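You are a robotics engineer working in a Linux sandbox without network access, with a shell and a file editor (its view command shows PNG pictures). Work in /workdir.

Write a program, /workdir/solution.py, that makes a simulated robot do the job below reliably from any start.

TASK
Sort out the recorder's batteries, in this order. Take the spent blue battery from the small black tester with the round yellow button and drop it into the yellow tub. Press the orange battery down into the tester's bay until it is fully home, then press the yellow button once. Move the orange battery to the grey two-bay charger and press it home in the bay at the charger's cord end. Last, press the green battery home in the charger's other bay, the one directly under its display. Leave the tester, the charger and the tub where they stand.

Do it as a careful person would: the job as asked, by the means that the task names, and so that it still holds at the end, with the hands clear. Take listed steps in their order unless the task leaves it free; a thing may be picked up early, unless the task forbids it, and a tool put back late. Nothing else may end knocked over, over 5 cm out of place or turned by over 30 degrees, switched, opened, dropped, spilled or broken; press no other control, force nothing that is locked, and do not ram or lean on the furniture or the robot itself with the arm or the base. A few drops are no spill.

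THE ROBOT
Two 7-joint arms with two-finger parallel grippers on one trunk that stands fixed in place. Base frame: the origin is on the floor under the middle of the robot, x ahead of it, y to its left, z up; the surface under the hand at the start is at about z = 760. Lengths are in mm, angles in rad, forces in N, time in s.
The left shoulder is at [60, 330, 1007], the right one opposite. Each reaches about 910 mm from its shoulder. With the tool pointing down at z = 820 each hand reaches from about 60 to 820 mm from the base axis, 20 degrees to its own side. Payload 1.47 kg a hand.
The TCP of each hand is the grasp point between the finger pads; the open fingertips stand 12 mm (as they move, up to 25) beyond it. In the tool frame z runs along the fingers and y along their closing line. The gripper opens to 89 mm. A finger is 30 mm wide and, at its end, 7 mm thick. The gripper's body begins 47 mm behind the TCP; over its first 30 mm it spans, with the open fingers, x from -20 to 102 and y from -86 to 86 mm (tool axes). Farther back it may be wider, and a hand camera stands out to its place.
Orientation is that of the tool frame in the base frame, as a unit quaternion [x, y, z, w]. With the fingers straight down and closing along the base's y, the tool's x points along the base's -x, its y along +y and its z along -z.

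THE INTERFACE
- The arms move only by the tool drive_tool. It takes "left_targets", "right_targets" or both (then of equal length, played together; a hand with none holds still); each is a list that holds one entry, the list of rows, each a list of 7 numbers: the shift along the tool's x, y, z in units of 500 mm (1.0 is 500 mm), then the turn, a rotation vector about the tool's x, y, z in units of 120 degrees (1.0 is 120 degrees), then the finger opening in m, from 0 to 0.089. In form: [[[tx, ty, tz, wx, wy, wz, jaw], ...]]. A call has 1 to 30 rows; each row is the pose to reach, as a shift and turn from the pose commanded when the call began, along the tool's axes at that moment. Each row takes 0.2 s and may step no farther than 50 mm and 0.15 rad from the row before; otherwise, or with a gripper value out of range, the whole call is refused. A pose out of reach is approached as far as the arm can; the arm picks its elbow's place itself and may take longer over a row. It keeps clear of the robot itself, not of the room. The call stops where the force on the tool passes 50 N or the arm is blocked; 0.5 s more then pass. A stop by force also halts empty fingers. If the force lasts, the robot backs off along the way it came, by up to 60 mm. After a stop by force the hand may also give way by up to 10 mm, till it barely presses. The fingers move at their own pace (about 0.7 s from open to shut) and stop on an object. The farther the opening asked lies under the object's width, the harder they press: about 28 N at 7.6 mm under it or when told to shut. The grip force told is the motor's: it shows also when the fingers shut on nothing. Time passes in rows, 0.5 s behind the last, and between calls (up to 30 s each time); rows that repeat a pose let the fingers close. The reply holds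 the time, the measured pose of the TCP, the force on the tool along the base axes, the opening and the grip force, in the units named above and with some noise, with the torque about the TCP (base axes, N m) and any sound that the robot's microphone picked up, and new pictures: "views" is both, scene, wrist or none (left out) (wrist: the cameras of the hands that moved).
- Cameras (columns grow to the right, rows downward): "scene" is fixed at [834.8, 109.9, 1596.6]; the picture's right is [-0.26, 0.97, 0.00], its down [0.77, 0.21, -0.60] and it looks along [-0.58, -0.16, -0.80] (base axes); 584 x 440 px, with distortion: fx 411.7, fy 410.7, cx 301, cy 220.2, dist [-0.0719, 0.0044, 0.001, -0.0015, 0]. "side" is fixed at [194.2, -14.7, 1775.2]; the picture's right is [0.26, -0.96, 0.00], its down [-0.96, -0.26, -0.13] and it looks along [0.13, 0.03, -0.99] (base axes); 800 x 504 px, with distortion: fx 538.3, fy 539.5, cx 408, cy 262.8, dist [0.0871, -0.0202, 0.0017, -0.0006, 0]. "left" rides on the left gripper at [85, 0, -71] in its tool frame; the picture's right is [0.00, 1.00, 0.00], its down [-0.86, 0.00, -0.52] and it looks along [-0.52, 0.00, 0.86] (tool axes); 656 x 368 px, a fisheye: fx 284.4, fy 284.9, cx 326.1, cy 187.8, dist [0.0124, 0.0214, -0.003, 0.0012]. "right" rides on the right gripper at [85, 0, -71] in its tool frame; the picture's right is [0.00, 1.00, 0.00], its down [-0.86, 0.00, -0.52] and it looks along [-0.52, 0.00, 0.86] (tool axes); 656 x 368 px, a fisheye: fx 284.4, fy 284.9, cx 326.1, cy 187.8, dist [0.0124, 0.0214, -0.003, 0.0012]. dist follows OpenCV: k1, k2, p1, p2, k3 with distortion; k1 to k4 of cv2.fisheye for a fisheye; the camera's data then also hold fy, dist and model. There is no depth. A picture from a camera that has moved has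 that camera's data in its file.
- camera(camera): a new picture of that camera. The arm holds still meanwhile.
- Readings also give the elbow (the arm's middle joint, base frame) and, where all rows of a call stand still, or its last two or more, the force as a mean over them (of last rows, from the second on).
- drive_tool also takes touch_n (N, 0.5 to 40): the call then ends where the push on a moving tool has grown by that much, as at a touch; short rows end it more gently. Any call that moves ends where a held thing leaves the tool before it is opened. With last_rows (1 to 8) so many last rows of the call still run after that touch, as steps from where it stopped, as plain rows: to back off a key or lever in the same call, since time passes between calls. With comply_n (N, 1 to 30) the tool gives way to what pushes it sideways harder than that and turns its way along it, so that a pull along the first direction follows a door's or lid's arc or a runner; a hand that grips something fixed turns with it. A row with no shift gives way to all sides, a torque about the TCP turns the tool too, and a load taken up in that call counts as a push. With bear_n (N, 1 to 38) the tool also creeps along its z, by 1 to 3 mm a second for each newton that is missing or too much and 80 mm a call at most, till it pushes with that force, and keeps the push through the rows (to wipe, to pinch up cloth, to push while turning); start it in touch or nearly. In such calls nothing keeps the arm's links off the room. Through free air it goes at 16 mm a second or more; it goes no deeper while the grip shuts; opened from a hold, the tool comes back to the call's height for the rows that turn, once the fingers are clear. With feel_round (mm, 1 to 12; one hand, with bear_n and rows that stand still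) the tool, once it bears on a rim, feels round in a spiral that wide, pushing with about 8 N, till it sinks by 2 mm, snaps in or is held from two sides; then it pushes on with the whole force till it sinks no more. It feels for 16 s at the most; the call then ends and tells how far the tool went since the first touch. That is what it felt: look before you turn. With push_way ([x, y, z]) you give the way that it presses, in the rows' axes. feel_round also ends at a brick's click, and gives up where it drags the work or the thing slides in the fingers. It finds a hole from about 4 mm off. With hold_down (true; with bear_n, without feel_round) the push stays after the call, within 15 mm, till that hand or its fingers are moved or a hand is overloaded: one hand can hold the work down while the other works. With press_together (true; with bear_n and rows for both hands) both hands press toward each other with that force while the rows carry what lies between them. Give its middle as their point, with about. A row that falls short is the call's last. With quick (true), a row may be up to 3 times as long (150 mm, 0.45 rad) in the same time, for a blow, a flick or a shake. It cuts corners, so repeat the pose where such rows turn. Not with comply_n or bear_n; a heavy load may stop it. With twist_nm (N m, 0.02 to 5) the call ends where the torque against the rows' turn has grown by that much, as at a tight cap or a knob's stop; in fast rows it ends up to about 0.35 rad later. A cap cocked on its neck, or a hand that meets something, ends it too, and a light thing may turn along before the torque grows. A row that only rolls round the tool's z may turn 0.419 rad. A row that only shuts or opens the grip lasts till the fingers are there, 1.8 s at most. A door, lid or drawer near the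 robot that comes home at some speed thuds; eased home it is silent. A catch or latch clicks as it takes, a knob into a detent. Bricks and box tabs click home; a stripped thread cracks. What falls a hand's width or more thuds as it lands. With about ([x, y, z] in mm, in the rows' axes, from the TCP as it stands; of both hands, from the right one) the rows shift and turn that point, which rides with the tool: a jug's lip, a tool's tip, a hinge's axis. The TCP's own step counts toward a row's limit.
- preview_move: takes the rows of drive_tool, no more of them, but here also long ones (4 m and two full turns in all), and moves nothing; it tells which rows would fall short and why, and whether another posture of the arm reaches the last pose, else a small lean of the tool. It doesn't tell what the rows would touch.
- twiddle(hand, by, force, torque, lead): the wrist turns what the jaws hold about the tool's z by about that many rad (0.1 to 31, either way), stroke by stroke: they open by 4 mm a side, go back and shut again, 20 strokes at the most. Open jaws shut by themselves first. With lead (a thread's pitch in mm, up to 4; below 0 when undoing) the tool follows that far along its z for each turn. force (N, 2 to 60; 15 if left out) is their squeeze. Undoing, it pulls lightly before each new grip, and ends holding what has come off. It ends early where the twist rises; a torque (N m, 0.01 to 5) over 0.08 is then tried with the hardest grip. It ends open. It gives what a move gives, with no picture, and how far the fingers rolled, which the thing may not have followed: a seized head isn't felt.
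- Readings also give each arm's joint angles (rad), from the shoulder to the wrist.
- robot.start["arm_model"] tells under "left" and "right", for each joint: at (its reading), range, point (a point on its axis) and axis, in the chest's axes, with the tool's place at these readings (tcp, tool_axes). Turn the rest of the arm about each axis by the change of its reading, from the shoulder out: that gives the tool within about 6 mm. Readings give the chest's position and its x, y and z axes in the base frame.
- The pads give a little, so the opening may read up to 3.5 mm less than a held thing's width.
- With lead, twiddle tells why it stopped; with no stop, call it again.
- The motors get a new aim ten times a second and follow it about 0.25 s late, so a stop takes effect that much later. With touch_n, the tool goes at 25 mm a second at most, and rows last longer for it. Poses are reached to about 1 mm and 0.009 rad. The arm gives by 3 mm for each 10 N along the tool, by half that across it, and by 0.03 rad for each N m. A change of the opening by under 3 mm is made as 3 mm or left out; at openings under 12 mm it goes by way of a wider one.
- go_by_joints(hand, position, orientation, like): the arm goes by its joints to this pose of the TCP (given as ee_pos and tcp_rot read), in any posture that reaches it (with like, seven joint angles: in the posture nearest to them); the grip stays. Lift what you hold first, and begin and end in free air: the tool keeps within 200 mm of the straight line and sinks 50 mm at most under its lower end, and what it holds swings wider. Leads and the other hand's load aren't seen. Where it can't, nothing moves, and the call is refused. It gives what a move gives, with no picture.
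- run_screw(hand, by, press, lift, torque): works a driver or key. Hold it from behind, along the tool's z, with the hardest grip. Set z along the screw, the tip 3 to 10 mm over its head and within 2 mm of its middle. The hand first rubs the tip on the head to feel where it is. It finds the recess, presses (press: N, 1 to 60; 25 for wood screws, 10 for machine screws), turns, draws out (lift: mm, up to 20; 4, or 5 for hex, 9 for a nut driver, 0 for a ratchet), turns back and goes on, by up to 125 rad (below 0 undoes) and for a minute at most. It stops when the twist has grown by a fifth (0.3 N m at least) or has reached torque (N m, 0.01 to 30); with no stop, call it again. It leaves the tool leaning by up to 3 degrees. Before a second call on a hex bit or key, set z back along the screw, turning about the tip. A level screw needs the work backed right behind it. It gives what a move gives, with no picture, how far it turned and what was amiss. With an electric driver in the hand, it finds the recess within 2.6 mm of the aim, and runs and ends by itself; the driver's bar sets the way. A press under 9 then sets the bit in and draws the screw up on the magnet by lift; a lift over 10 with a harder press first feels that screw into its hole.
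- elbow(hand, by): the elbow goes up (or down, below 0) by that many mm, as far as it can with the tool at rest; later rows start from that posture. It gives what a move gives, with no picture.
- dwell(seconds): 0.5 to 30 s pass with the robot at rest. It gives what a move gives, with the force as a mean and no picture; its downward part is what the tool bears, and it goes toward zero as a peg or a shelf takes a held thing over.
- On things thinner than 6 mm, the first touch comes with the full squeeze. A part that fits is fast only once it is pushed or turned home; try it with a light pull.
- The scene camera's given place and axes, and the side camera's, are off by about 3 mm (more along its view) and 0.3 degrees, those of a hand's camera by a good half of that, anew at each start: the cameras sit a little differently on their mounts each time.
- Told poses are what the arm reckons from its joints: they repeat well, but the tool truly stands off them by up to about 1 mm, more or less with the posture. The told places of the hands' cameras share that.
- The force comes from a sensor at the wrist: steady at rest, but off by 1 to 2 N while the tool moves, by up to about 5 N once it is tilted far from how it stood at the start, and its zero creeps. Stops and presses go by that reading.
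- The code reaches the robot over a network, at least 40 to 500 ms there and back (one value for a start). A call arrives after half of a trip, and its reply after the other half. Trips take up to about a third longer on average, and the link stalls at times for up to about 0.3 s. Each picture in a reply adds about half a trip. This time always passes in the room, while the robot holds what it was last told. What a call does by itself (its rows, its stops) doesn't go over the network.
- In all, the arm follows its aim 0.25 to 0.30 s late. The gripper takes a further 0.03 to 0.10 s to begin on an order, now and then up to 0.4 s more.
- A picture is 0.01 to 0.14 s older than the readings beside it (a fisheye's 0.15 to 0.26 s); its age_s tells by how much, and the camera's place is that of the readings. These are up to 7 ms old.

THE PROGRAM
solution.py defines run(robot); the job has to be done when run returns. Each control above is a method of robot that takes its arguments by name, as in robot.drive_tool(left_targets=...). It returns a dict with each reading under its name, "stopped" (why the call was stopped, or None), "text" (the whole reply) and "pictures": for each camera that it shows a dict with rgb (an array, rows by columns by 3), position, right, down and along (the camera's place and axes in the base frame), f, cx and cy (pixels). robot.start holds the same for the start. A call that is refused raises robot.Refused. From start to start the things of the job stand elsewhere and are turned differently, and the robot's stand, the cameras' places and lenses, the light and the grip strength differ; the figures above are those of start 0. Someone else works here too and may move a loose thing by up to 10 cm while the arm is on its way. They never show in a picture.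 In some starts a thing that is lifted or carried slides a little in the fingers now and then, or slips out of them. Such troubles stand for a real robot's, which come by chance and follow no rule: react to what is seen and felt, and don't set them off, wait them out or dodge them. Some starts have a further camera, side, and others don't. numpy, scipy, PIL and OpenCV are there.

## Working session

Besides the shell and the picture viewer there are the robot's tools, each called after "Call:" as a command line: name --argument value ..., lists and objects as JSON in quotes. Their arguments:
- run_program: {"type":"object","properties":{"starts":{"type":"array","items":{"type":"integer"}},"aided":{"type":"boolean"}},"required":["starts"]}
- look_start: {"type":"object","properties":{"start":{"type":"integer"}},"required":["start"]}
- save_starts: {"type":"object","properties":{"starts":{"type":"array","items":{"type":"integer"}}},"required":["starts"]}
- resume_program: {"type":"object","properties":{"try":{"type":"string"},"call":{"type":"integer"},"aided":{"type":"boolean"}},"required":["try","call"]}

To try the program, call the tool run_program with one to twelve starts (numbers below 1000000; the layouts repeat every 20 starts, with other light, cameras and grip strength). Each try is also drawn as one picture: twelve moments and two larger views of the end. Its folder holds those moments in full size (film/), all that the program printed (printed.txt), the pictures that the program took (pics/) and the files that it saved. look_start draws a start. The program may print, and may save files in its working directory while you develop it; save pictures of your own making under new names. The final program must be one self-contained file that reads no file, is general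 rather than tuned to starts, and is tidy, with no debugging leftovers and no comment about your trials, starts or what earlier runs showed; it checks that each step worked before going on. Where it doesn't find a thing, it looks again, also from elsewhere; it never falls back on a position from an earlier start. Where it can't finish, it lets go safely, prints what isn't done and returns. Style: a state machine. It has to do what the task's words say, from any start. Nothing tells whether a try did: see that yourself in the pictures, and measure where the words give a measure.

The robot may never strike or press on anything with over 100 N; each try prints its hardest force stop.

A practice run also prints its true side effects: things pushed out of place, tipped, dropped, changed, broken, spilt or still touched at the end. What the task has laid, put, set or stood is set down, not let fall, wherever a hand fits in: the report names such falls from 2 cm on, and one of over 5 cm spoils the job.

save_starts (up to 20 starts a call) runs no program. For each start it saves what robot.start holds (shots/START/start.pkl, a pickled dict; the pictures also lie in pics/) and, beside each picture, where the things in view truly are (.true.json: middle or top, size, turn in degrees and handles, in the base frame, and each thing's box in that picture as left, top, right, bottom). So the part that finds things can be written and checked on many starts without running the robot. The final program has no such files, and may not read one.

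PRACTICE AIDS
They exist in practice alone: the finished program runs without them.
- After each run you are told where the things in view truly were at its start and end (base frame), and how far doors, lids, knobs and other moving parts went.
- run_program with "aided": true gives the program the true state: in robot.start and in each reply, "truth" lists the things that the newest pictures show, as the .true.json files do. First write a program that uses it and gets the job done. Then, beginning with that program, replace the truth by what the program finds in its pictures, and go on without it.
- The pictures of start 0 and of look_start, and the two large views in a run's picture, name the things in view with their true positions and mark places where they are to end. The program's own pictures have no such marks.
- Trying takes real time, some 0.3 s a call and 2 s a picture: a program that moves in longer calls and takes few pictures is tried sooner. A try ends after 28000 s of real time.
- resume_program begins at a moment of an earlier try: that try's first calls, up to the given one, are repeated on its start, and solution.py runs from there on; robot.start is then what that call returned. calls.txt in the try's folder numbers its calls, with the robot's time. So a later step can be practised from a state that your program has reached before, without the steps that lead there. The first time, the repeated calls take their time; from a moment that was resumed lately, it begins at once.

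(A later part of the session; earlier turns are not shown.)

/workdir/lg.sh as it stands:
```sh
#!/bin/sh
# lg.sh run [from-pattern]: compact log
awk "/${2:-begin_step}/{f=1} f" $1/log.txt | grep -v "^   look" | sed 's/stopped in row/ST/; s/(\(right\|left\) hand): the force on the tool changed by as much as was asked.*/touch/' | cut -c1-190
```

```bash
cd /workdir; grep -v "^   look\|see tub\|see tester\|  held" runs/019_start33/log.txt | awk '/u -0.92 v 0.14/{f=1} f' | sed 's/stopped in row/ST/; s/(\(right\|left\) hand): the force on the tool changed by as much as was asked.*/touch/' | cut -c1-235 | grep -v "zmax 9[0-9][0-9] to.*  $" | head -64
```

```text
INS left green charger u -0.92 v 0.14 w 9.09 heldu 0.77 touched True
   l 5 zmax 815 to [401.4 -52.  815.1] h-176 l-0.00 err [0.1 0.1 0. ] w56.6 q [ 0.1  0.8 -1.9]  
== find_cell t=438 left todo=1
   l 11 zmax 1050 to [ 330.  350. 1050.] h0 l0.00 err [0.5 1.  1. ] w56.6 q [-0.8  0.5 -0.5]  
   r 9 zmax 1034 to [359.7 -90.8 905. ] h40 l0.25 err [ 0.1 -2.   0.3] w0.0 q [ 0.6  0.1 -0.1]  
   see green battery 110.0 0.4s [409.5 -49.  778.6] 89.5 s1.16 u0.92; [409.5 -49.5 784.6] 90.4 s1.05 u0.92;
   see charger 110.0 0.4s [414.9 -48.9 788.3] 94.0 s1.22 u0.65; [414.9 -48.8 788.3] 94.0 s1.22 u0.65;
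== press_home t=449 right todo=1
   r 2 zmax 876 to [409.2 -49.3 845.9] h4 l0.00 err [0.2 0.4 0.6] w0.0 q [0.5 0.2 0.6]  
   r 1 zmax 826 to [409.2 -49.3 825.9] h4 l0.00 err [ 0.3 -0.1 -0.1] w0.0 q [0.5 0.2 0.6]  
   r 20 zmax 825 to [409.2 -49.3 801.9] h4 l0.00 err [ 0.5  0.4 19.6] w0.0 q [0.5 0.2 0.6] {'touch_n': 18.0} ST 12 touch
   r 1 zmax 826 to [409.2 -49.3 825.9] h4 l0.00 err [-0.5 -0.9 -0.3] w0.0 q [0.5 0.2 0.6]  
   r 20 zmax 825 to [409.2 -49.3 801.9] h4 l0.00 err [ 0.8  1.4 19.4] w0.0 q [0.5 0.2 0.6] {'touch_n': 32.0} ST 18 touch
== aim t=465 right todo=1
   grip cost 8.9 [409.5 -49.  809.8] turn 90 lean 0 off [ 0.   0.  25.3] open 62 rest True direct True 0.3s
   see charger 110.0 0.5s [415.8 -48.5 789.7] 94.4 s1.20 u0.57; [415.8 -48.5 789.5] 94.4 s1.20 u0.57;
   fit green battery [409.6 -49.8 790.7] [ 92.2 -10.3] u0.67 like 1.18
   see green battery 30 0.3s [406.8 -48.7 784.5] 87.6 s1.18 u1.00; [406.8 -48.7 784.6] 87.6 s1.18 u1.00;
== aim t=468 right todo=1
   grip cost 10.7 [412.8 -48.9 809.8] turn 90 lean 0 off [-6.   0.  25.3] open 62 rest True direct True 0.2s
== grasp t=468 right todo=1
   r 15 zmax 895 to [412.8 -48.9 805.8] h-2 l0.00 err [0.7 0.1 1.9] w62.0 q [0.5 0.2 0.8] {'touch_n': 4.0} ST 15 touch
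   r 5 zmax 808 to [413.5 -48.8 807.7] h-3 l0.00 err [0.4 0.8 2.2] w51.9 q [0.5 0.2 0.8]  
   r 2 zmax 835 to [413.8 -48.  835. ] h-3 l0.01 err [-0.9 -0.9 -2. ] w51.5 q [0.5 0.2 0.7]  
== insert t=482 right todo=1
   r 3 zmax 855 to [380.9 -51.2 854.7] h4 l0.00 err [ 0.1 -0.7  0.1] w51.5 q [0.5 0.2 0.6]  
   see charger 110.0 0.5s [414.9 -48.7 787. ] 94.0 s1.21 u0.71; [414.9 -48.7 786.9] 94.0 s1.21 u0.71;
   hold [-6.   0.  25.4] -> [-6.7 -0.1 23. ]
   r 2 zmax 855 to [415.9 -48.7 854.6] h4 l0.00 err [-0.   1.  -0.2] w51.5 q [0.5 0.2 0.6]  
   r 4 zmax 839 to [415.9 -48.7 821.1] h4 l0.00 err [ 0.2 -0.1  0.6] w51.5 q [0.5 0.2 0.6] {'touch_n': 4.0} 
   r 1 zmax 821 to [415.9 -48.7 820.6] h4 l0.00 err [-0.  -0.  -0.1] w51.5 q [0.5 0.2 0.6]  
   r 11 zmax 819 to [415.9 -48.7 807.1] h4 l0.00 err [-0.   0.1  4.6] w51.5 q [0.5 0.2 0.6] {'touch_n': 2.5} 
INS right green charger u 0.08 v 0.05 w 4.19 heldu -0.09 touched True
   r 5 zmax 812 to [415.9 -48.6 811.7] h4 l-0.00 err [0. 0. 0.] w57.7 q [0.5 0.2 0.6]  
== find_cell t=498 right todo=1
   see green battery 110.0 0.4s [410.8 -46.8 760.9] 96.0 s1.14 u1.00; [410.2 -49.3 785.9] 97.4 s0.81 u0.92;
   see charger 110.0 0.4s [415.2 -48.7 788.4] 94.2 s1.20 u0.70; [415.2 -48.7 788.4] 94.2 s1.20 u0.70;
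== press_home t=501 right todo=1
   r 2 zmax 876 to [409.5 -49.1 845.9] h4 l0.00 err [-0.3 -0.2 -0.6] w0.0 q [0.4 0.2 0.6]  
   r 1 zmax 826 to [409.5 -49.1 825.9] h4 l0.00 err [ 0.3 -0.2  0.1] w0.0 q [0.4 0.2 0.6]  
   r 20 zmax 825 to [409.5 -49.1 801.9] h4 l0.00 err [ 0.4  0.4 19.6] w0.0 q [0.4 0.2 0.6] {'touch_n': 18.0} ST 13 touch
   r 1 zmax 826 to [409.5 -49.1 825.9] h4 l0.00 err [-0.7 -0.3 -0.6] w0.0 q [0.4 0.2 0.7]  
   r 20 zmax 825 to [409.5 -49.1 801.9] h4 l0.00 err [ 2.7  1.9 19.8] w0.0 q [0.4 0.2 0.7] {'touch_n': 32.0} ST 19 touch
== aim t=517 right todo=1
   grip cost 8.9 [410.8 -46.8 809.8] turn 90 lean 0 off [ 0.   0.  25.3] open 62 rest True direct True 0.2s
   see charger 110.0 0.4s [419.2 -45.6 790. ] 93.7 s1.22 u0.51; [409.9 -46.9 783.9] -101.0 s0.86 u0.46;
   fit green battery [410.4 -46.  783.8] [95.1 -2.1] u0.50 like 1.17
   see green battery 30 0.3s [410.5 -45.8 783.4] 92.3 s1.17 u1.00; [410.6 -45.8 783.5] 92.2 s1.17 u1.00;
== aim t=520 right todo=1
   grip cost 8.9 [410.5 -45.8 809.8] turn 90 lean 0 off [ 0.   0.  25.3] open 62 rest True direct True 0.2s
== grasp t=520 right todo=1
   r 16 zmax 900 to [410.5 -45.8 805.8] h2 l0.00 err [0.4 0.3 2.1] w62.0 q [0.4 0.2 0.7] {'touch_n': 4.0} ST 16 touch
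   r 5 zmax 808 to [410.9 -45.5 807.9] h2 l-0.00 err [0.2 0.8 1.7] w51.9 q [0.4 0.2 0.7]  
   r 2 zmax 835 to [410.9 -44.7 835. ] h2 l0.01 err [-0.4 -1.1 -1.6] w51.9 q [0.4 0.2 0.7]  
== insert t=533 right todo=1
   r 3 zmax 853 to [380.3 -51.3 853.4] h4 l0.00 err [-0.1  0.1 -0. ] w51.9 q [0.5 0.3 0.6]  
   see charger 110.0 0.5s [417.6 -44.3 786.8] 94.5 s1.20 u0.76; [417.8 -47.4 786.4] 94.5 s1.20 u0.46;
   hold [ 0.   0.  25.1] -> [-0.2 -0.1 23.2]
   r 2 zmax 853 to [412.1 -44.9 853.4] h5 l0.00 err [0.3 0.1 0.2] w51.9 q [0.4 0.2 0.6]  
   r 4 zmax 839 to [412.1 -44.9 821.3] h5 l0.00 err [-0.3 -0.2 -0.7] w51.9 q [0.4 0.2 0.7] {'touch_n': 4.0} 
   r 1 zmax 821 to [412.1 -44.9 820.8] h5 l0.00 err [-0.1 -0.1 -0.2] w51.9 q [0.4 0.2 0.6]  
   r 11 zmax 820 to [412.1 -44.9 807.3] h5 l0.00 err [0.2 0.3 2.5] w51.9 q [0.4 0.2 0.7] {'touch_n': 2.5} 
INS right green charger u 0.25 v -0.27 w 2.07 heldu -0.14 touched True
   r 5 zmax 810 to [412.3 -44.6 809.8] h5 l0.00 err [0.  0.  0.1] w57.7 q [0.4 0.2 0.7]  
```

```bash
cd /workdir; ./lg.sh runs/019_start22 "todo=2" | grep -v "see tub\|see tester" | awk '/== insert/{f=1} f' | cut -c1-215 | head -62
```

```text
== insert t=203 right todo=2
   r 12 zmax 849 to [380.1 -52.  849.3] h3 l0.00 err [ 0.3 -0.3  0.2] w50.4 q [-1.   1.7  0.4]  
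   see charger 110.0 0.2s [414.5 -51.4 785.1] 93.6 s1.20 u0.99; [414.5 -51.4 785.1] 93.6 s1.20 u0.99;
      held [ 0.5  3.3 -3.3] z 821.2 u1.00 like 1.27
      held [ 0.5  3.3 -0.3] z 821.2 u1.00 like 1.26
      held [ 0.5  3.2 -6.3] z 821.3 u1.00 like 1.26
      held [0.5 3.3 2.6] z 821.2 u1.00 like 1.26
      held [ 0.2 -0.   3.1] z 818.7 u0.75 like 0.76
   hold [ 0.   0.  24.9] -> [-3.3 -0.5 28.2]
   r 1 zmax 849 to [390.1 -53.4 849.4] h4 l0.00 err [-0.3  0.1 -0.1] w50.4 q [-1.1  1.8  0.4]  
   r 3 zmax 829 to [390.1 -53.4 826.3] h4 l0.00 err [ 0.3 -0.  -0.3] w50.4 q [-1.2  1.9  0.3] {'touch_n': 4.0} 
   r 1 zmax 826 to [390.1 -53.4 825.8] h4 l0.00 err [-0.6  1.4 -0. ] w50.4 q [-1.2  1.9  0.3]  
   r 11 zmax 825 to [390.1 -53.4 812.3] h4 l0.00 err [ 0.5 -1.3  6.7] w50.4 q [-1.2  1.9  0.3] {'touch_n': 2.5} 
INS right orang charger u -1.36 v -0.50 w 6.29 heldu -0.49 touched True
   r 5 zmax 819 to [390.6 -54.7 819. ] h4 l0.00 err [-0.2  0.3  0. ] w56.4 q [-1.2  1.9  0.3]  
   r 5 zmax 905 to [390.2 -54.4 905. ] h4 l0.00 err [ 0.4  0.1 -0.2] w56.4 q [-0.7  1.3  0.4]  
== find_cell t=218 right todo=2
   r 6 zmax 905 to [337.8 -94.1 905. ] h40 l0.25 err [-0.1  0.7  0.9] w56.4 q [-0.   0.8 -0.5]  
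   see orange battery 110.0 0.5s [389.  -53.2 784.6] 96.1 s1.16 u1.00; [389.  -53.1 782.8] 96.1 s1.16 u1.00;
   see charger 110.0 0.5s [415.4 -51.  787. ] 93.8 s1.20 u0.85; [415.4 -51.1 787.1] 93.8 s1.20 u0.85;
== press_home t=221 right todo=2
   r 5 zmax 905 to [387.7 -52.9 905. ] h4 l0.00 err [-0.3  0.2 -0.3] w0.0 q [-0.7  1.3  0.4]  
   r 2 zmax 875 to [387.7 -52.9 845.9] h4 l0.00 err [-0.2 -0.4  0.2] w0.0 q [-1.1  1.8  0.4]  
   r 1 zmax 826 to [387.7 -52.9 825.9] h4 l0.00 err [ 0.1 -0.7 -0.4] w0.0 q [-1.2  1.9  0.4]  
   r 20 zmax 825 to [387.7 -52.9 801.9] h4 l0.00 err [ 0.4  1.  18.6] w0.0 q [-1.3  2.   0.3] {'touch_n': 18.0} ST 11 touch
   r 1 zmax 826 to [387.7 -52.9 825.9] h4 l0.00 err [ 0.  -0.6 -1.3] w0.0 q [-1.2  1.9  0.3]  
   r 20 zmax 825 to [387.7 -52.9 801.9] h4 l0.00 err [ 1.7 -0.  18.7] w0.0 q [-1.3  2.   0.3] {'touch_n': 32.0} ST 16 touch
   r 5 zmax 905 to [388.9 -52.9 905. ] h4 l0.01 err [-2.1 -0.3 -0.4] w0.0 q [-0.6  1.3  0.4]  
== aim t=235 right todo=2
   grip cost 8.9 [389.  -53.2 809.8] turn 90 lean 0 off [ 0.   0.  25.3] open 62 rest True direct True 0.2s
   r 1 zmax 920 to [389.  -53.2 919.8] h6 l0.00 err [ 0.2 -0.   0.1] w0.0 q [-0.6  1.3  0.4]  
   see charger 110.0 0.4s [415.1 -51.5 785.7] 93.3 s1.20 u0.76; [415.1 -51.5 785.7] 93.3 s1.20 u0.76;
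   fit orange battery [388.9 -54.  789.5] [96.3 -9.6] u0.92 like 1.25
== aim t=237 right todo=2
   grip cost 8.9 [388.9 -54.  809.8] turn 90 lean 0 off [ 0.   0.  25.3] open 62 rest True direct True 0.2s
== grasp t=237 right todo=2
   r 1 zmax 920 to [388.9 -54.  919.8] h6 l0.00 err [0.2 0.6 0.6] w62.0 q [-0.6  1.2  0.4]  
   r 16 zmax 900 to [388.9 -54.  805.8] h6 l0.00 err [-0.2 -0.2  1.1] w62.0 q [-1.3  2.   0.2] {'touch_n': 4.0} ST 16 touch
   r 5 zmax 807 to [388.7 -54.2 806.9] h6 l-0.00 err [1.1 0.9 2.5] w50.8 q [-1.3  2.   0.2]  
   r 2 zmax 835 to [389.9 -53.3 835. ] h7 l-0.00 err [-0.9 -2.1 -2.5] w50.8 q [-1.2  1.9  0.3]  
== insert t=249 right todo=2
   r 1 zmax 851 to [389.  -55.4 850.7] h7 l0.00 err [-1.   1.3 -0.2] w50.8 q [-1.1  1.8  0.4]  
   r 2 zmax 851 to [380.2 -53.6 850.7] h3 l0.00 err [ 0.7 -0.5 -0.1] w50.8 q [-1.1  1.8  0.5]  
   see charger 110.0 0.3s [414.6 -51.7 785.1] 94.5 s1.21 u0.99; [414.6 -51.7 785.1] 94.5 s1.21 u0.99;
      held [ 0.5  3.2 -3.4] z 822.3 u0.90 like 1.27
      held [ 0.5  3.1 -0.3] z 822.3 u0.90 like 1.27
      held [ 0.5  3.1 -6.3] z 822.4 u0.90 like 1.27
      held [ 0.4 -0.7  0.1] z 819.7 u0.83 like 0.91
      held [ 0.3 -0.5  2.8] z 819.5 u0.92 like 0.86
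   hold [ 0.   0.  24.9] -> [-3.1 -0.5 28.2]
   r 1 zmax 850 to [390.  -54.1 850.5] h4 l0.00 err [0.1 0.5 1. ] w50.8 q [-1.1  1.8  0.4]  
   r 3 zmax 829 to [390.  -54.1 826.4] h4 l0.00 err [-0.5 -0.5  9.8] w0.0 q [-1.2  1.9  0.4] {'touch_n': 4.0} ST 1 (right hand): the held thing left the tool; the commanded pose is now the
== recover t=254 right todo=2
   r 4 zmax 905 to [389.4 -54.6 905. ] h4 l0.00 err [0.1 0.4 0.3] w0.0 q [-0.6  1.3  0.4]  
== find_cell t=258 right todo=2
   r 5 zmax 905 to [340.6 -95.6 905. ] h40 l0.25 err [-0.6 -0.2 -0.4] w0.0 q [-0.   0.7 -0.5]  
   see orange battery 110.0 0.6s [387.4 -51.1 782.3] 96.2 s1.26 u1.00; [387.4 -51.2 783.1] 96.2 s1.26 u1.00;
   see charger 110.0 0.5s [415.3 -51.1 786.8] 94.2 s1.20 u0.76; [415.3 -51.1 786.9] 94.2 s1.20 u0.76;
== press_home t=260 right todo=2
   r 5 zmax 905 to [387.6 -53.2 905. ] h4 l0.00 err [0.4 0.3 1.1] w0.0 q [-0.6  1.3  0.4]  
   r 2 zmax 876 to [387.6 -53.2 845.9] h4 l0.00 err [-0.2  0.3 -0.5] w0.0 q [-0.6  1.3  0.8]  
   r 1 zmax 826 to [387.6 -53.2 825.9] h4 l0.00 err [-0.5 -0.1 -0.3] w0.0 q [-0.5  1.2  0.9]  
```

```bash
cd /workdir && cat build.sh && wc -l src/*.py && cat src/a_head.py src/d_hand.py
```

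```text
#!/bin/sh
cd /workdir; cat src/a_head.py src/b_vision.py src/c_things.py src/d_hand.py src/e_plan.py src/f_job.py "$@" > solution.py
python -m py_compile solution.py && wc -l solution.py
   22 src/a_head.py
  278 src/b_vision.py
  197 src/c_things.py
  239 src/d_hand.py
  160 src/e_plan.py
  416 src/f_job.py
 1312 total
"""Sort out the recorder's batteries: spent cell to the tub, test one cell, charge two.

Lengths are in mm, angles in rad, forces in N, all in the base frame unless told otherwise.
A thing's pose is [x, y, z, yaw, pitch]; its own axes are u (toward the plus end of a
cell or bay), v (to the left of u) and w (up).
"""
from collections import Counter, namedtuple
from contextlib import suppress
from enum import Enum
from itertools import product

import cv2
import numpy as np
from scipy.ndimage import gaussian_filter1d, grey_closing, grey_opening
from scipy.spatial.transform import Rotation

TABLE = 760.0
MIDDLE = np.array([520.0, 0.0, TABLE])
UP = np.array([0.0, 0.0, 1.0])
CLEAR = 905.0                   # a height of the TCP at which the hand passes over everything
LOW = 835.0                     # the height of the TCP at which a cell is carried over bare table
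CAMERA = np.array([85.0, 0.0, -71.0])


# ---------------------------------------------------------------- the hands

class Trouble(Exception):
    """A step did not work."""


class Slipped(Trouble):
    """The held cell has left the fingers."""


class OutOfReach(Trouble):
    """The arm does not get to a pose."""


class Lost(Trouble):
    """A thing is nowhere to be seen."""


class Stance(namedtuple('Stance', 'position heading lean')):
    """A pose of the tool, fingers down. Its camera side faces `heading`, raised by `lean`."""

    @property
    def axes(self):
        return Rotation.from_euler('ZXY', [self.heading, np.pi, self.lean]).as_matrix()

    def placed(self, local):
        return self.position + local @ self.axes.T

    def shifted(self, shift):
        return self._replace(position=self.position + shift)

    def backed(self, distance):
        return self.shifted(-distance * self.axes[:, 2])

    def at_height(self, z):
        return self._replace(position=np.r_[self.position[:2], z])


def looking_at(point, z, heading, lean):
    """The stance at height z that has a point well in its picture, clear of the fingers."""
    axes = Stance(point[:3], heading, lean).axes
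    camera, sight = axes @ CAMERA, axes @ [-0.26, 0.0, 1.0]
    return Stance(point[:3] - camera + sight * (z + camera[2] - point[2]) / sight[2], heading, lean)


def fingertip(opening):
    """How far the fingertips stand beyond the TCP; they swing on an arc."""
    return np.sqrt(55.0 ** 2 - (opening / 2 - 8.94) ** 2) - 30.04


class Linkage:
    """An arm's kinematics, to tell beforehand what it reaches and how its wrist stands there."""

    def __init__(self, start, side):
        model = start['arm_model'][side]
        chest, origin = np.array(start['chest axes']), np.array(start['chest position'])
        self.rest, self.limits = np.array(model['at']), np.array(model['range'])
        self.points = np.array(model['point']) @ chest + origin
        self.pivots = unit(np.array(model['axis']) @ chest)
        self.sense = np.sign(self.pivots[0, 2])
        self.tcp = np.array(model['tcp']) @ chest + origin
        self.tool = Rotation.from_matrix((np.array(model['tool_axes']) @ chest).T).as_matrix()

    def forward(self, joints):
        turn, shift, pivots, points = np.eye(3), np.zeros(3), [], []
        steps = Rotation.from_rotvec(self.pivots * (joints - self.rest)[:, None]).as_matrix()
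        for pivot, point, step in zip(self.pivots, self.points, steps):
            pivots.append(turn @ pivot)
            points.append(turn @ point + shift)
            shift, turn = shift + turn @ (point - step @ point), turn @ step
        tcp, pivots = turn @ self.tcp + shift, np.array(pivots)
        return tcp, turn @ self.tool, np.vstack([np.cross(pivots, tcp - points).T / 300, pivots.T])

    def solve(self, stance):
        """Joint angles for a stance with the elbow upright, or None."""
        ahead, aside, _ = stance.position - self.points[0]
        bearing, axes = np.arctan2(aside, ahead), stance.axes
        joints = np.array([self.sense * bearing, 0, 0, 2, 0, 1.2, self.sense * wrap(bearing - stance.heading)])
        for _ in range(30):
            tcp, tool, jacobian = self.forward(joints)
            error = np.r_[(stance.position - tcp) / 300,
                          Rotation.from_matrix(axes @ tool.T).as_rotvec(), -joints[2]]
            if np.abs(error).max() < 2e-3:
                joints[6] = wrap(joints[6])
                inside = (joints > self.limits[:, 0]) & (joints < self.limits[:, 1])
                return joints if inside[:6].all() else None
            jacobian = np.vstack([jacobian, np.eye(7)[2]])
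            step = np.linalg.solve(jacobian.T @ jacobian + 1e-4 * np.eye(7), jacobian.T @ error)
            joints += step * min(1.0, 0.4 / np.abs(step).max())
        return None


class Hand:
    """One arm with its gripper and camera. Every move starts from the measured pose."""

    def __init__(self, robot, side):
        self.robot, self.side = robot, side
        self.linkage = Linkage(robot.start, side)
        self.shoulder = self.linkage.points[0]
        self.rest = Stance(np.array([330.0, np.sign(self.shoulder[1]) * 350, 1050.0]), 0.0, 0.0)
        self.mount, self.hold = None, None
        self.read(robot.start)
        self.jaw = min(self.width, 89.0)

    def read(self, reply):
        self.reply = reply
        self.position = np.array(reply[f'{self.side}_ee_pos'], float)
        self.axes = Rotation.from_quat(reply[f'{self.side}_tcp_rot']).as_matrix()
        self.joints = np.array(reply[f'{self.side}_joint angles'], float)
        self.width = reply[f'{self.side}_width']
        if self.hold and self.width < 8:
            self.hold = None
            raise Slipped('the battery slipped out of the fingers')

    @property
    def stance(self):
        heading = np.arctan2(self.axes[0, 1], -self.axes[1, 1])
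        return Stance(self.position, heading, np.arcsin(self.axes[2, 0]))

    def distance(self, point):
        return np.linalg.norm(point[:2] - self.shoulder[:2])

    def bearing(self, point):
        """The heading at which the wrist stands mid-range over this point."""
        return np.arctan2(point[1] - self.shoulder[1], point[0] - self.shoulder[0])

    def reaches(self, stance, spare=0.3):
        """Whether the arm gets to a stance, with this much of the wrist's turn to spare."""
        joints = self.linkage.solve(stance)
        return joints is not None and abs(joints[6]) < self.linkage.limits[6, 1] - spare

    def easiest(self, stance_at):
        """The stance, among those of any heading, that is reached with the least strain."""
        def strain(stance):
            cramped = max(0.0, 330 - self.distance(stance.position)) / 40
            twist = abs(wrap(stance.heading - self.bearing(stance.position)))
            return cramped ** 2 + twist + 0.5 * abs(wrap(stance.heading - self.stance.heading))

        for stance in sorted(map(stance_at, np.radians(np.arange(0, 360, 20))), key=strain):
            if self.reaches(stance):
                return stance
        raise OutOfReach(f'the {self.side} arm does not reach there')

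    def turn_to(self, stance):
        """The change of heading that leads to a stance without passing the wrist's stop."""
        turn = wrap(stance.heading - self.stance.heading)
        joints = self.linkage.solve(stance)
        if joints is None:
            return turn
        wanted = (self.joints[6] - joints[6]) * self.linkage.sense
        return turn + 2 * np.pi * round((wanted - turn) / (2 * np.pi))

    def line(self, goal, step, count=None):
        """Stances along the straight way to `goal`: `count`, or else at most `step` apart."""
        here, turn = self.stance, self.turn_to(goal)
        shift, tilt = goal.position - here.position, goal.lean - here.lean
        count = count or int(max(np.linalg.norm(shift) / step, np.hypot(turn, tilt) / 0.135)) + 1
        return [Stance(here.position + shift * k, here.heading + turn * k, here.lean + tilt * k)
                for k in np.arange(1, count + 1) / count]

    def drive(self, path, **options):
        """One call through the stances. Tells whether it was stopped."""
        rows = [[*self.axes.T @ (stance.position - self.position) / 500,
                 *Rotation.from_matrix(self.axes.T @ stance.axes).as_rotvec() * 1.5 / np.pi,
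                 self.jaw / 1000] for stance in path]
        targets = {f'{self.side}_targets': [np.array(rows).tolist()]}
        self.read(self.robot.drive_tool(**targets, **options))
        stopped = bool(self.reply['stopped'])
        if stopped and self.hold:
            self.wait(1.0)
        missed = np.linalg.norm(path[-1].position - self.position)
        if missed > 10 and not stopped and 'last_rows' not in options:
            raise OutOfReach(f'the {self.side} arm fell short')
        return stopped

    def follow(self, path):
        for part in np.array_split(np.arange(len(path)), -(-len(path) // 22)):
            if self.drive([path[k] for k in part]):
                raise Trouble(f'the {self.side} arm was stopped')

    def move(self, goal, step=35.0):
        self.follow(self.line(goal, step))

    def rise(self, z):
        """Draw back along the fingers till the TCP is at least this high."""
        if self.position[2] < z - 3:
            here = self.stance
            self.move(here.backed((z - self.position[2]) / np.cos(here.lean)), 20.0)

    def travel(self, goal):
        """Go up, across and down, so that the hand passes over everything."""
        if np.linalg.norm(goal.position - self.position) + 100 * np.abs(goal.axes - self.axes).max() > 20:
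            self.rise(CLEAR)
            if goal.position[2] < CLEAR - 8:
                self.move(goal.at_height(CLEAR))
        self.move(goal)

    def straighten(self):
        """Go to rest by the joints, which sets the elbow upright and unwinds the wrist."""
        self.rise(CLEAR + 60)
        self.read(self.robot.go_by_joints(
            hand=self.side, position=self.rest.position.tolist(),
            orientation=Rotation.from_matrix(self.rest.axes).as_quat().tolist(),
            like=self.linkage.solve(self.rest).tolist()))

    def park(self):
        if np.linalg.norm(self.position - self.rest.position) > 20:
            self.travel(self.rest)

    def feel(self, goal, force, slow, retreat=0.0):
        """Advance to `goal`, slowly for the last `slow` mm, till something pushes back.

        Tells whether something did. With `retreat` the hand backs off again in the same call.
        """
        near = goal.backed(slow)
        path = self.line(near, 25.0) if (near.position - self.position) @ goal.axes[:, 2] > 1 else []
        path += [goal.backed(back) for back in np.linspace(slow, 0, int(slow / 1.2) + 1)[1:]]
        if retreat:
            path += [goal.backed(retreat / 2), goal.backed(retreat)]
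            return self.drive(path, touch_n=force, last_rows=2)
        return self.drive(path, touch_n=force)

    def grip(self, jaw):
        self.jaw = jaw
        self.drive([self.stance] * 5)

    def release(self, jaw):
        self.hold = None
        self.grip(jaw)

    def wait(self, seconds):
        self.read(self.robot.dwell(seconds=seconds))

    def look(self):
        """A picture from the hand's camera, taken once the arm is at rest."""
        self.wait(0.5)
        return View(self.robot.camera(camera=self.side)['pictures'][self.side], self.mount)
```

```bash
cd /workdir && cat src/e_plan.py
```

```text
# ---------------------------------------------------------------- keeping clear

class Hold(namedtuple('Hold', 'offset turn width')):
    """How a cell sits in the fingers: its middle in tool axes, its yaw less the heading."""

    def stance(self, pose, lean=0.0):
        """The stance that has the cell at this pose."""
        stance = Stance(pose[:3], pose[3] - self.turn, lean)
        return stance.shifted(-stance.axes @ self.offset)

    def pose(self, stance):
        return np.r_[stance.placed(self.offset), stance.heading + self.turn, 0.0]


Grip = namedtuple('Grip', 'cost stance hold opening resting direct')
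FINGER = ((0, 7), (10, 8.5), (20, 10), (30, 12), (41, 17.5), (50, 24), (61, 34), (77, 42))
BODY = np.array([*product(range(-20, 105, 15), (-35, 0, 35), [-47]),
                 *product((-40, 40), (-55, 0, 55), [-80])])


def finger_points(opening, margin=0.0, profile=FINGER):
    """Points on both fingers, in tool axes."""
    return np.array([(x, sign * (opening / 2 + share * (thickness + margin)), fingertip(opening) - rise)
                     for (rise, thickness), x, sign, share
                     in product(profile, np.linspace(-15 - margin, 15 + margin, 4), (-1, 1), (0.2, 1))])


def bare_wood(view):
    red, green, blue = np.moveaxis(cv2.blur(view.rgb, (3, 3)) + 8, -1, 0)
    wood = (red > 1.31 * green) & (red > green + 10) & (green < 2.6 * blue + 0.6 * (red - green))
    return cv2.erode(wood.astype(np.float32), np.ones((3, 3)))


class Table:
    """Where the job's things are, and which room the latest pictures show to be empty."""

    def __init__(self):
        self.poses, self.clearings = {}, []

    def spot(self, thing, view, centre, half=110.0):
        """Look for a thing at and round a pose, and note where it is if it is there."""
        for seen in sightings(thing, view, centre, half, [centre]):
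            if seen.score >= thing.sure[0] and seen.support >= thing.sure[1]:
                self.poses[thing] = seen.pose
                return True
        return False

    def settle(self, cell, pose):
        """Note a cell's pose, at the height of the table or of a bay if it lies there."""
        z = max(pose[2], TABLE + cell.radius)
        for device in (TESTER, CHARGER):
            for bay in device.bays:
                seat = device.seat(self.poses[device], bay)
                if np.linalg.norm(pose[:2] - seat[:2]) < 4 and abs(np.sin(pose[3] - seat[3])) < 0.12:
                    z = seat[2]
        self.poses[cell] = np.r_[pose[:2], z, pose[3], 0.0]

    def note(self, view):
        """Take in what a picture shows of the bare table and of the things that stand on it."""
        self.clearings.append((view, bare_wood(view)))
        for thing in (TUB, TESTER, CHARGER):
            if thing in self.poses and view.grain(self.poses[thing][:3]) < 1.2:
                self.spot(thing, view, self.poses[thing])

    def top(self, points, margin, cell):
        """The height of the known things under these points, apart from one cell."""
        top = np.full(len(points), TABLE)
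        for thing, pose in self.poses.items():
            if thing is not cell:
                u, v, _ = ((points - pose[:3]) @ axes_of(pose)).T
                top = np.maximum(top, thing.top(pose, u, v, margin))
        return top

    def crowding(self, stance, opening, cell):
        """How far the hand reaches into known things, and how much unseen room it takes.

        A point is surely in empty room if some picture shows bare wood behind it.
        """
        clash = 0.0
        for part, gap in ((finger_points(opening), 0.0), (BODY, 6.0)):
            points = stance.placed(part)
            clash += np.maximum(self.top(points, 2.5, cell) + gap - points[:, 2], 0).sum()
        points = stance.placed(np.vstack([finger_points(opening, 3.0), BODY]))
        top, empty = self.top(points, 6.0, cell), np.zeros(len(points))
        for view, wood in self.clearings:
            empty = np.fmax(empty, view.sample(points[None], wood)[0])
        unseen = (1 - empty) * np.clip((TABLE + 95 - points[:, 2]) / 60, 0, 1) * (top < TABLE + 1)
        return clash, 1.2 * unseen.sum() + 0.6 * np.sum(top > points[:, 2])

    def low_way(self, path, opening, cell):
        """The path again, at heights that just clear what stands along it."""
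        def clearing_height(stance):
            for z in np.arange(LOW, CLEAR - 15, 15):
                clash, doubt = self.crowding(stance.at_height(z - 12), opening + 14, cell)
                if clash < 3 and doubt < 8:
                    return z
            return CLEAR - 10

        heights = np.array([clearing_height(stance) for stance in path])
        heights[-1] = max(heights[-1], path[-1].position[2])
        rows = np.arange(len(path))
        heights = (heights - 15 * np.maximum(np.abs(rows[:, None] - rows) - 1, 0)).max(1)
        return [stance.at_height(z) for stance, z in zip(path, heights)]

    def grips(self, cell):
        """Ways to take a cell, by its ends or by its sides, with what speaks against each."""
        pose, ends, sides = self.poses[cell], Cell.length, 2 * Cell.radius
        options = [(ends, *rest) for rest in product(
            (np.pi / 2, -np.pi / 2), (0, 0.2, -0.2, 0.4, -0.4, 0.6), (0, 6, -6, 11, -11), (62, 57))]
        options += [(sides, *rest) for rest in product((0, np.pi), [0], (0, 10, -10), (32, 22))]
        for width, turn, lean, slide, opening in options:
            wanted, slack = (1.7, 5.7) if width == ends else (4.0, 3.0)
            hold = Hold(np.array([slide, 0, fingertip(width) - wanted]), turn, width)
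            stance = hold.stance(pose, lean)
            tips = stance.placed(np.vstack([finger_points(jaw, profile=FINGER[:1])
                                            for jaw in (opening, width)]))
            lack = (self.top(tips, 2.5, cell) + 0.3 - tips[:, 2]).max() / np.cos(lean)
            back = np.clip(lack, 0, 9)
            stance, hold = stance.backed(back), hold._replace(offset=hold.offset + back * UP)
            clash, doubt = self.crowding(stance, opening, cell)
            cost = (20 * clash + doubt + 2 * back + 30 * max(0.0, back - slack)
                    + 8 * abs(lean) + 0.3 * abs(slide) + 2 * (opening < width + 9) + 3 * (turn < 0))
            yield Grip(cost, stance, hold, opening, lack > -1, width == ends and abs(slide) < 7)

    def best_grip(self, cell, hand, seat, barred):
        """The best grip in reach. One that cannot bring the cell to `seat` costs a regrip."""
        best = None
        for grip in sorted(self.grips(cell), key=lambda grip: grip.cost):
            if best and best.cost <= grip.cost:
                break
            direct = grip.direct and (seat is None or hand.reaches(grip.hold.stance(seat)))
            cost = grip.cost + 30 * (not direct) + 25 * sum(
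                abs(wrap(grip.stance.heading - stance.heading)) < 0.5
                and abs(grip.stance.lean - stance.lean) < 0.3 for stance in barred)
            if (not best or cost < best.cost) and all(
                    hand.reaches(grip.stance.backed(back)) for back in (0, 120)):
                best = grip._replace(cost=cost, direct=direct)
        if not best:
            raise OutOfReach(f'the {cell.name} is out of reach')
        return best

    def free_place(self, cell, hand, toward):
        """A bare place to lay the held cell, turned so that it is easy to take by its ends."""
        places = []
        for x, y in product(np.arange(380, 681, 20), np.arange(-300, 301, 20)):
            point = np.array([x, y, TABLE + Cell.radius])
            yaw = hand.bearing(point) + hand.hold.turn - wrap(hand.hold.turn - np.pi / 2) / 2
            pose = np.r_[point, yaw, 0]
            regrip = Hold(fingertip(Cell.length) * UP, np.pi / 2, Cell.length).stance(pose)
            cost = (np.linalg.norm(point[:2] - hand.position[:2]) + np.linalg.norm(point[:2] - toward[:2])) / 80
            for stance, opening in ((hand.hold.stance(pose), 10), (regrip, 45), (regrip, 85)):
                clash, doubt = self.crowding(stance.backed(2), opening, cell)
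                cost += 20 * clash + doubt
            places.append((cost, pose))
        for _, pose in sorted(places, key=lambda place: place[0]):
            if hand.reaches(hand.hold.stance(pose)):
                return pose
        raise OutOfReach('there is no free place in reach')
```

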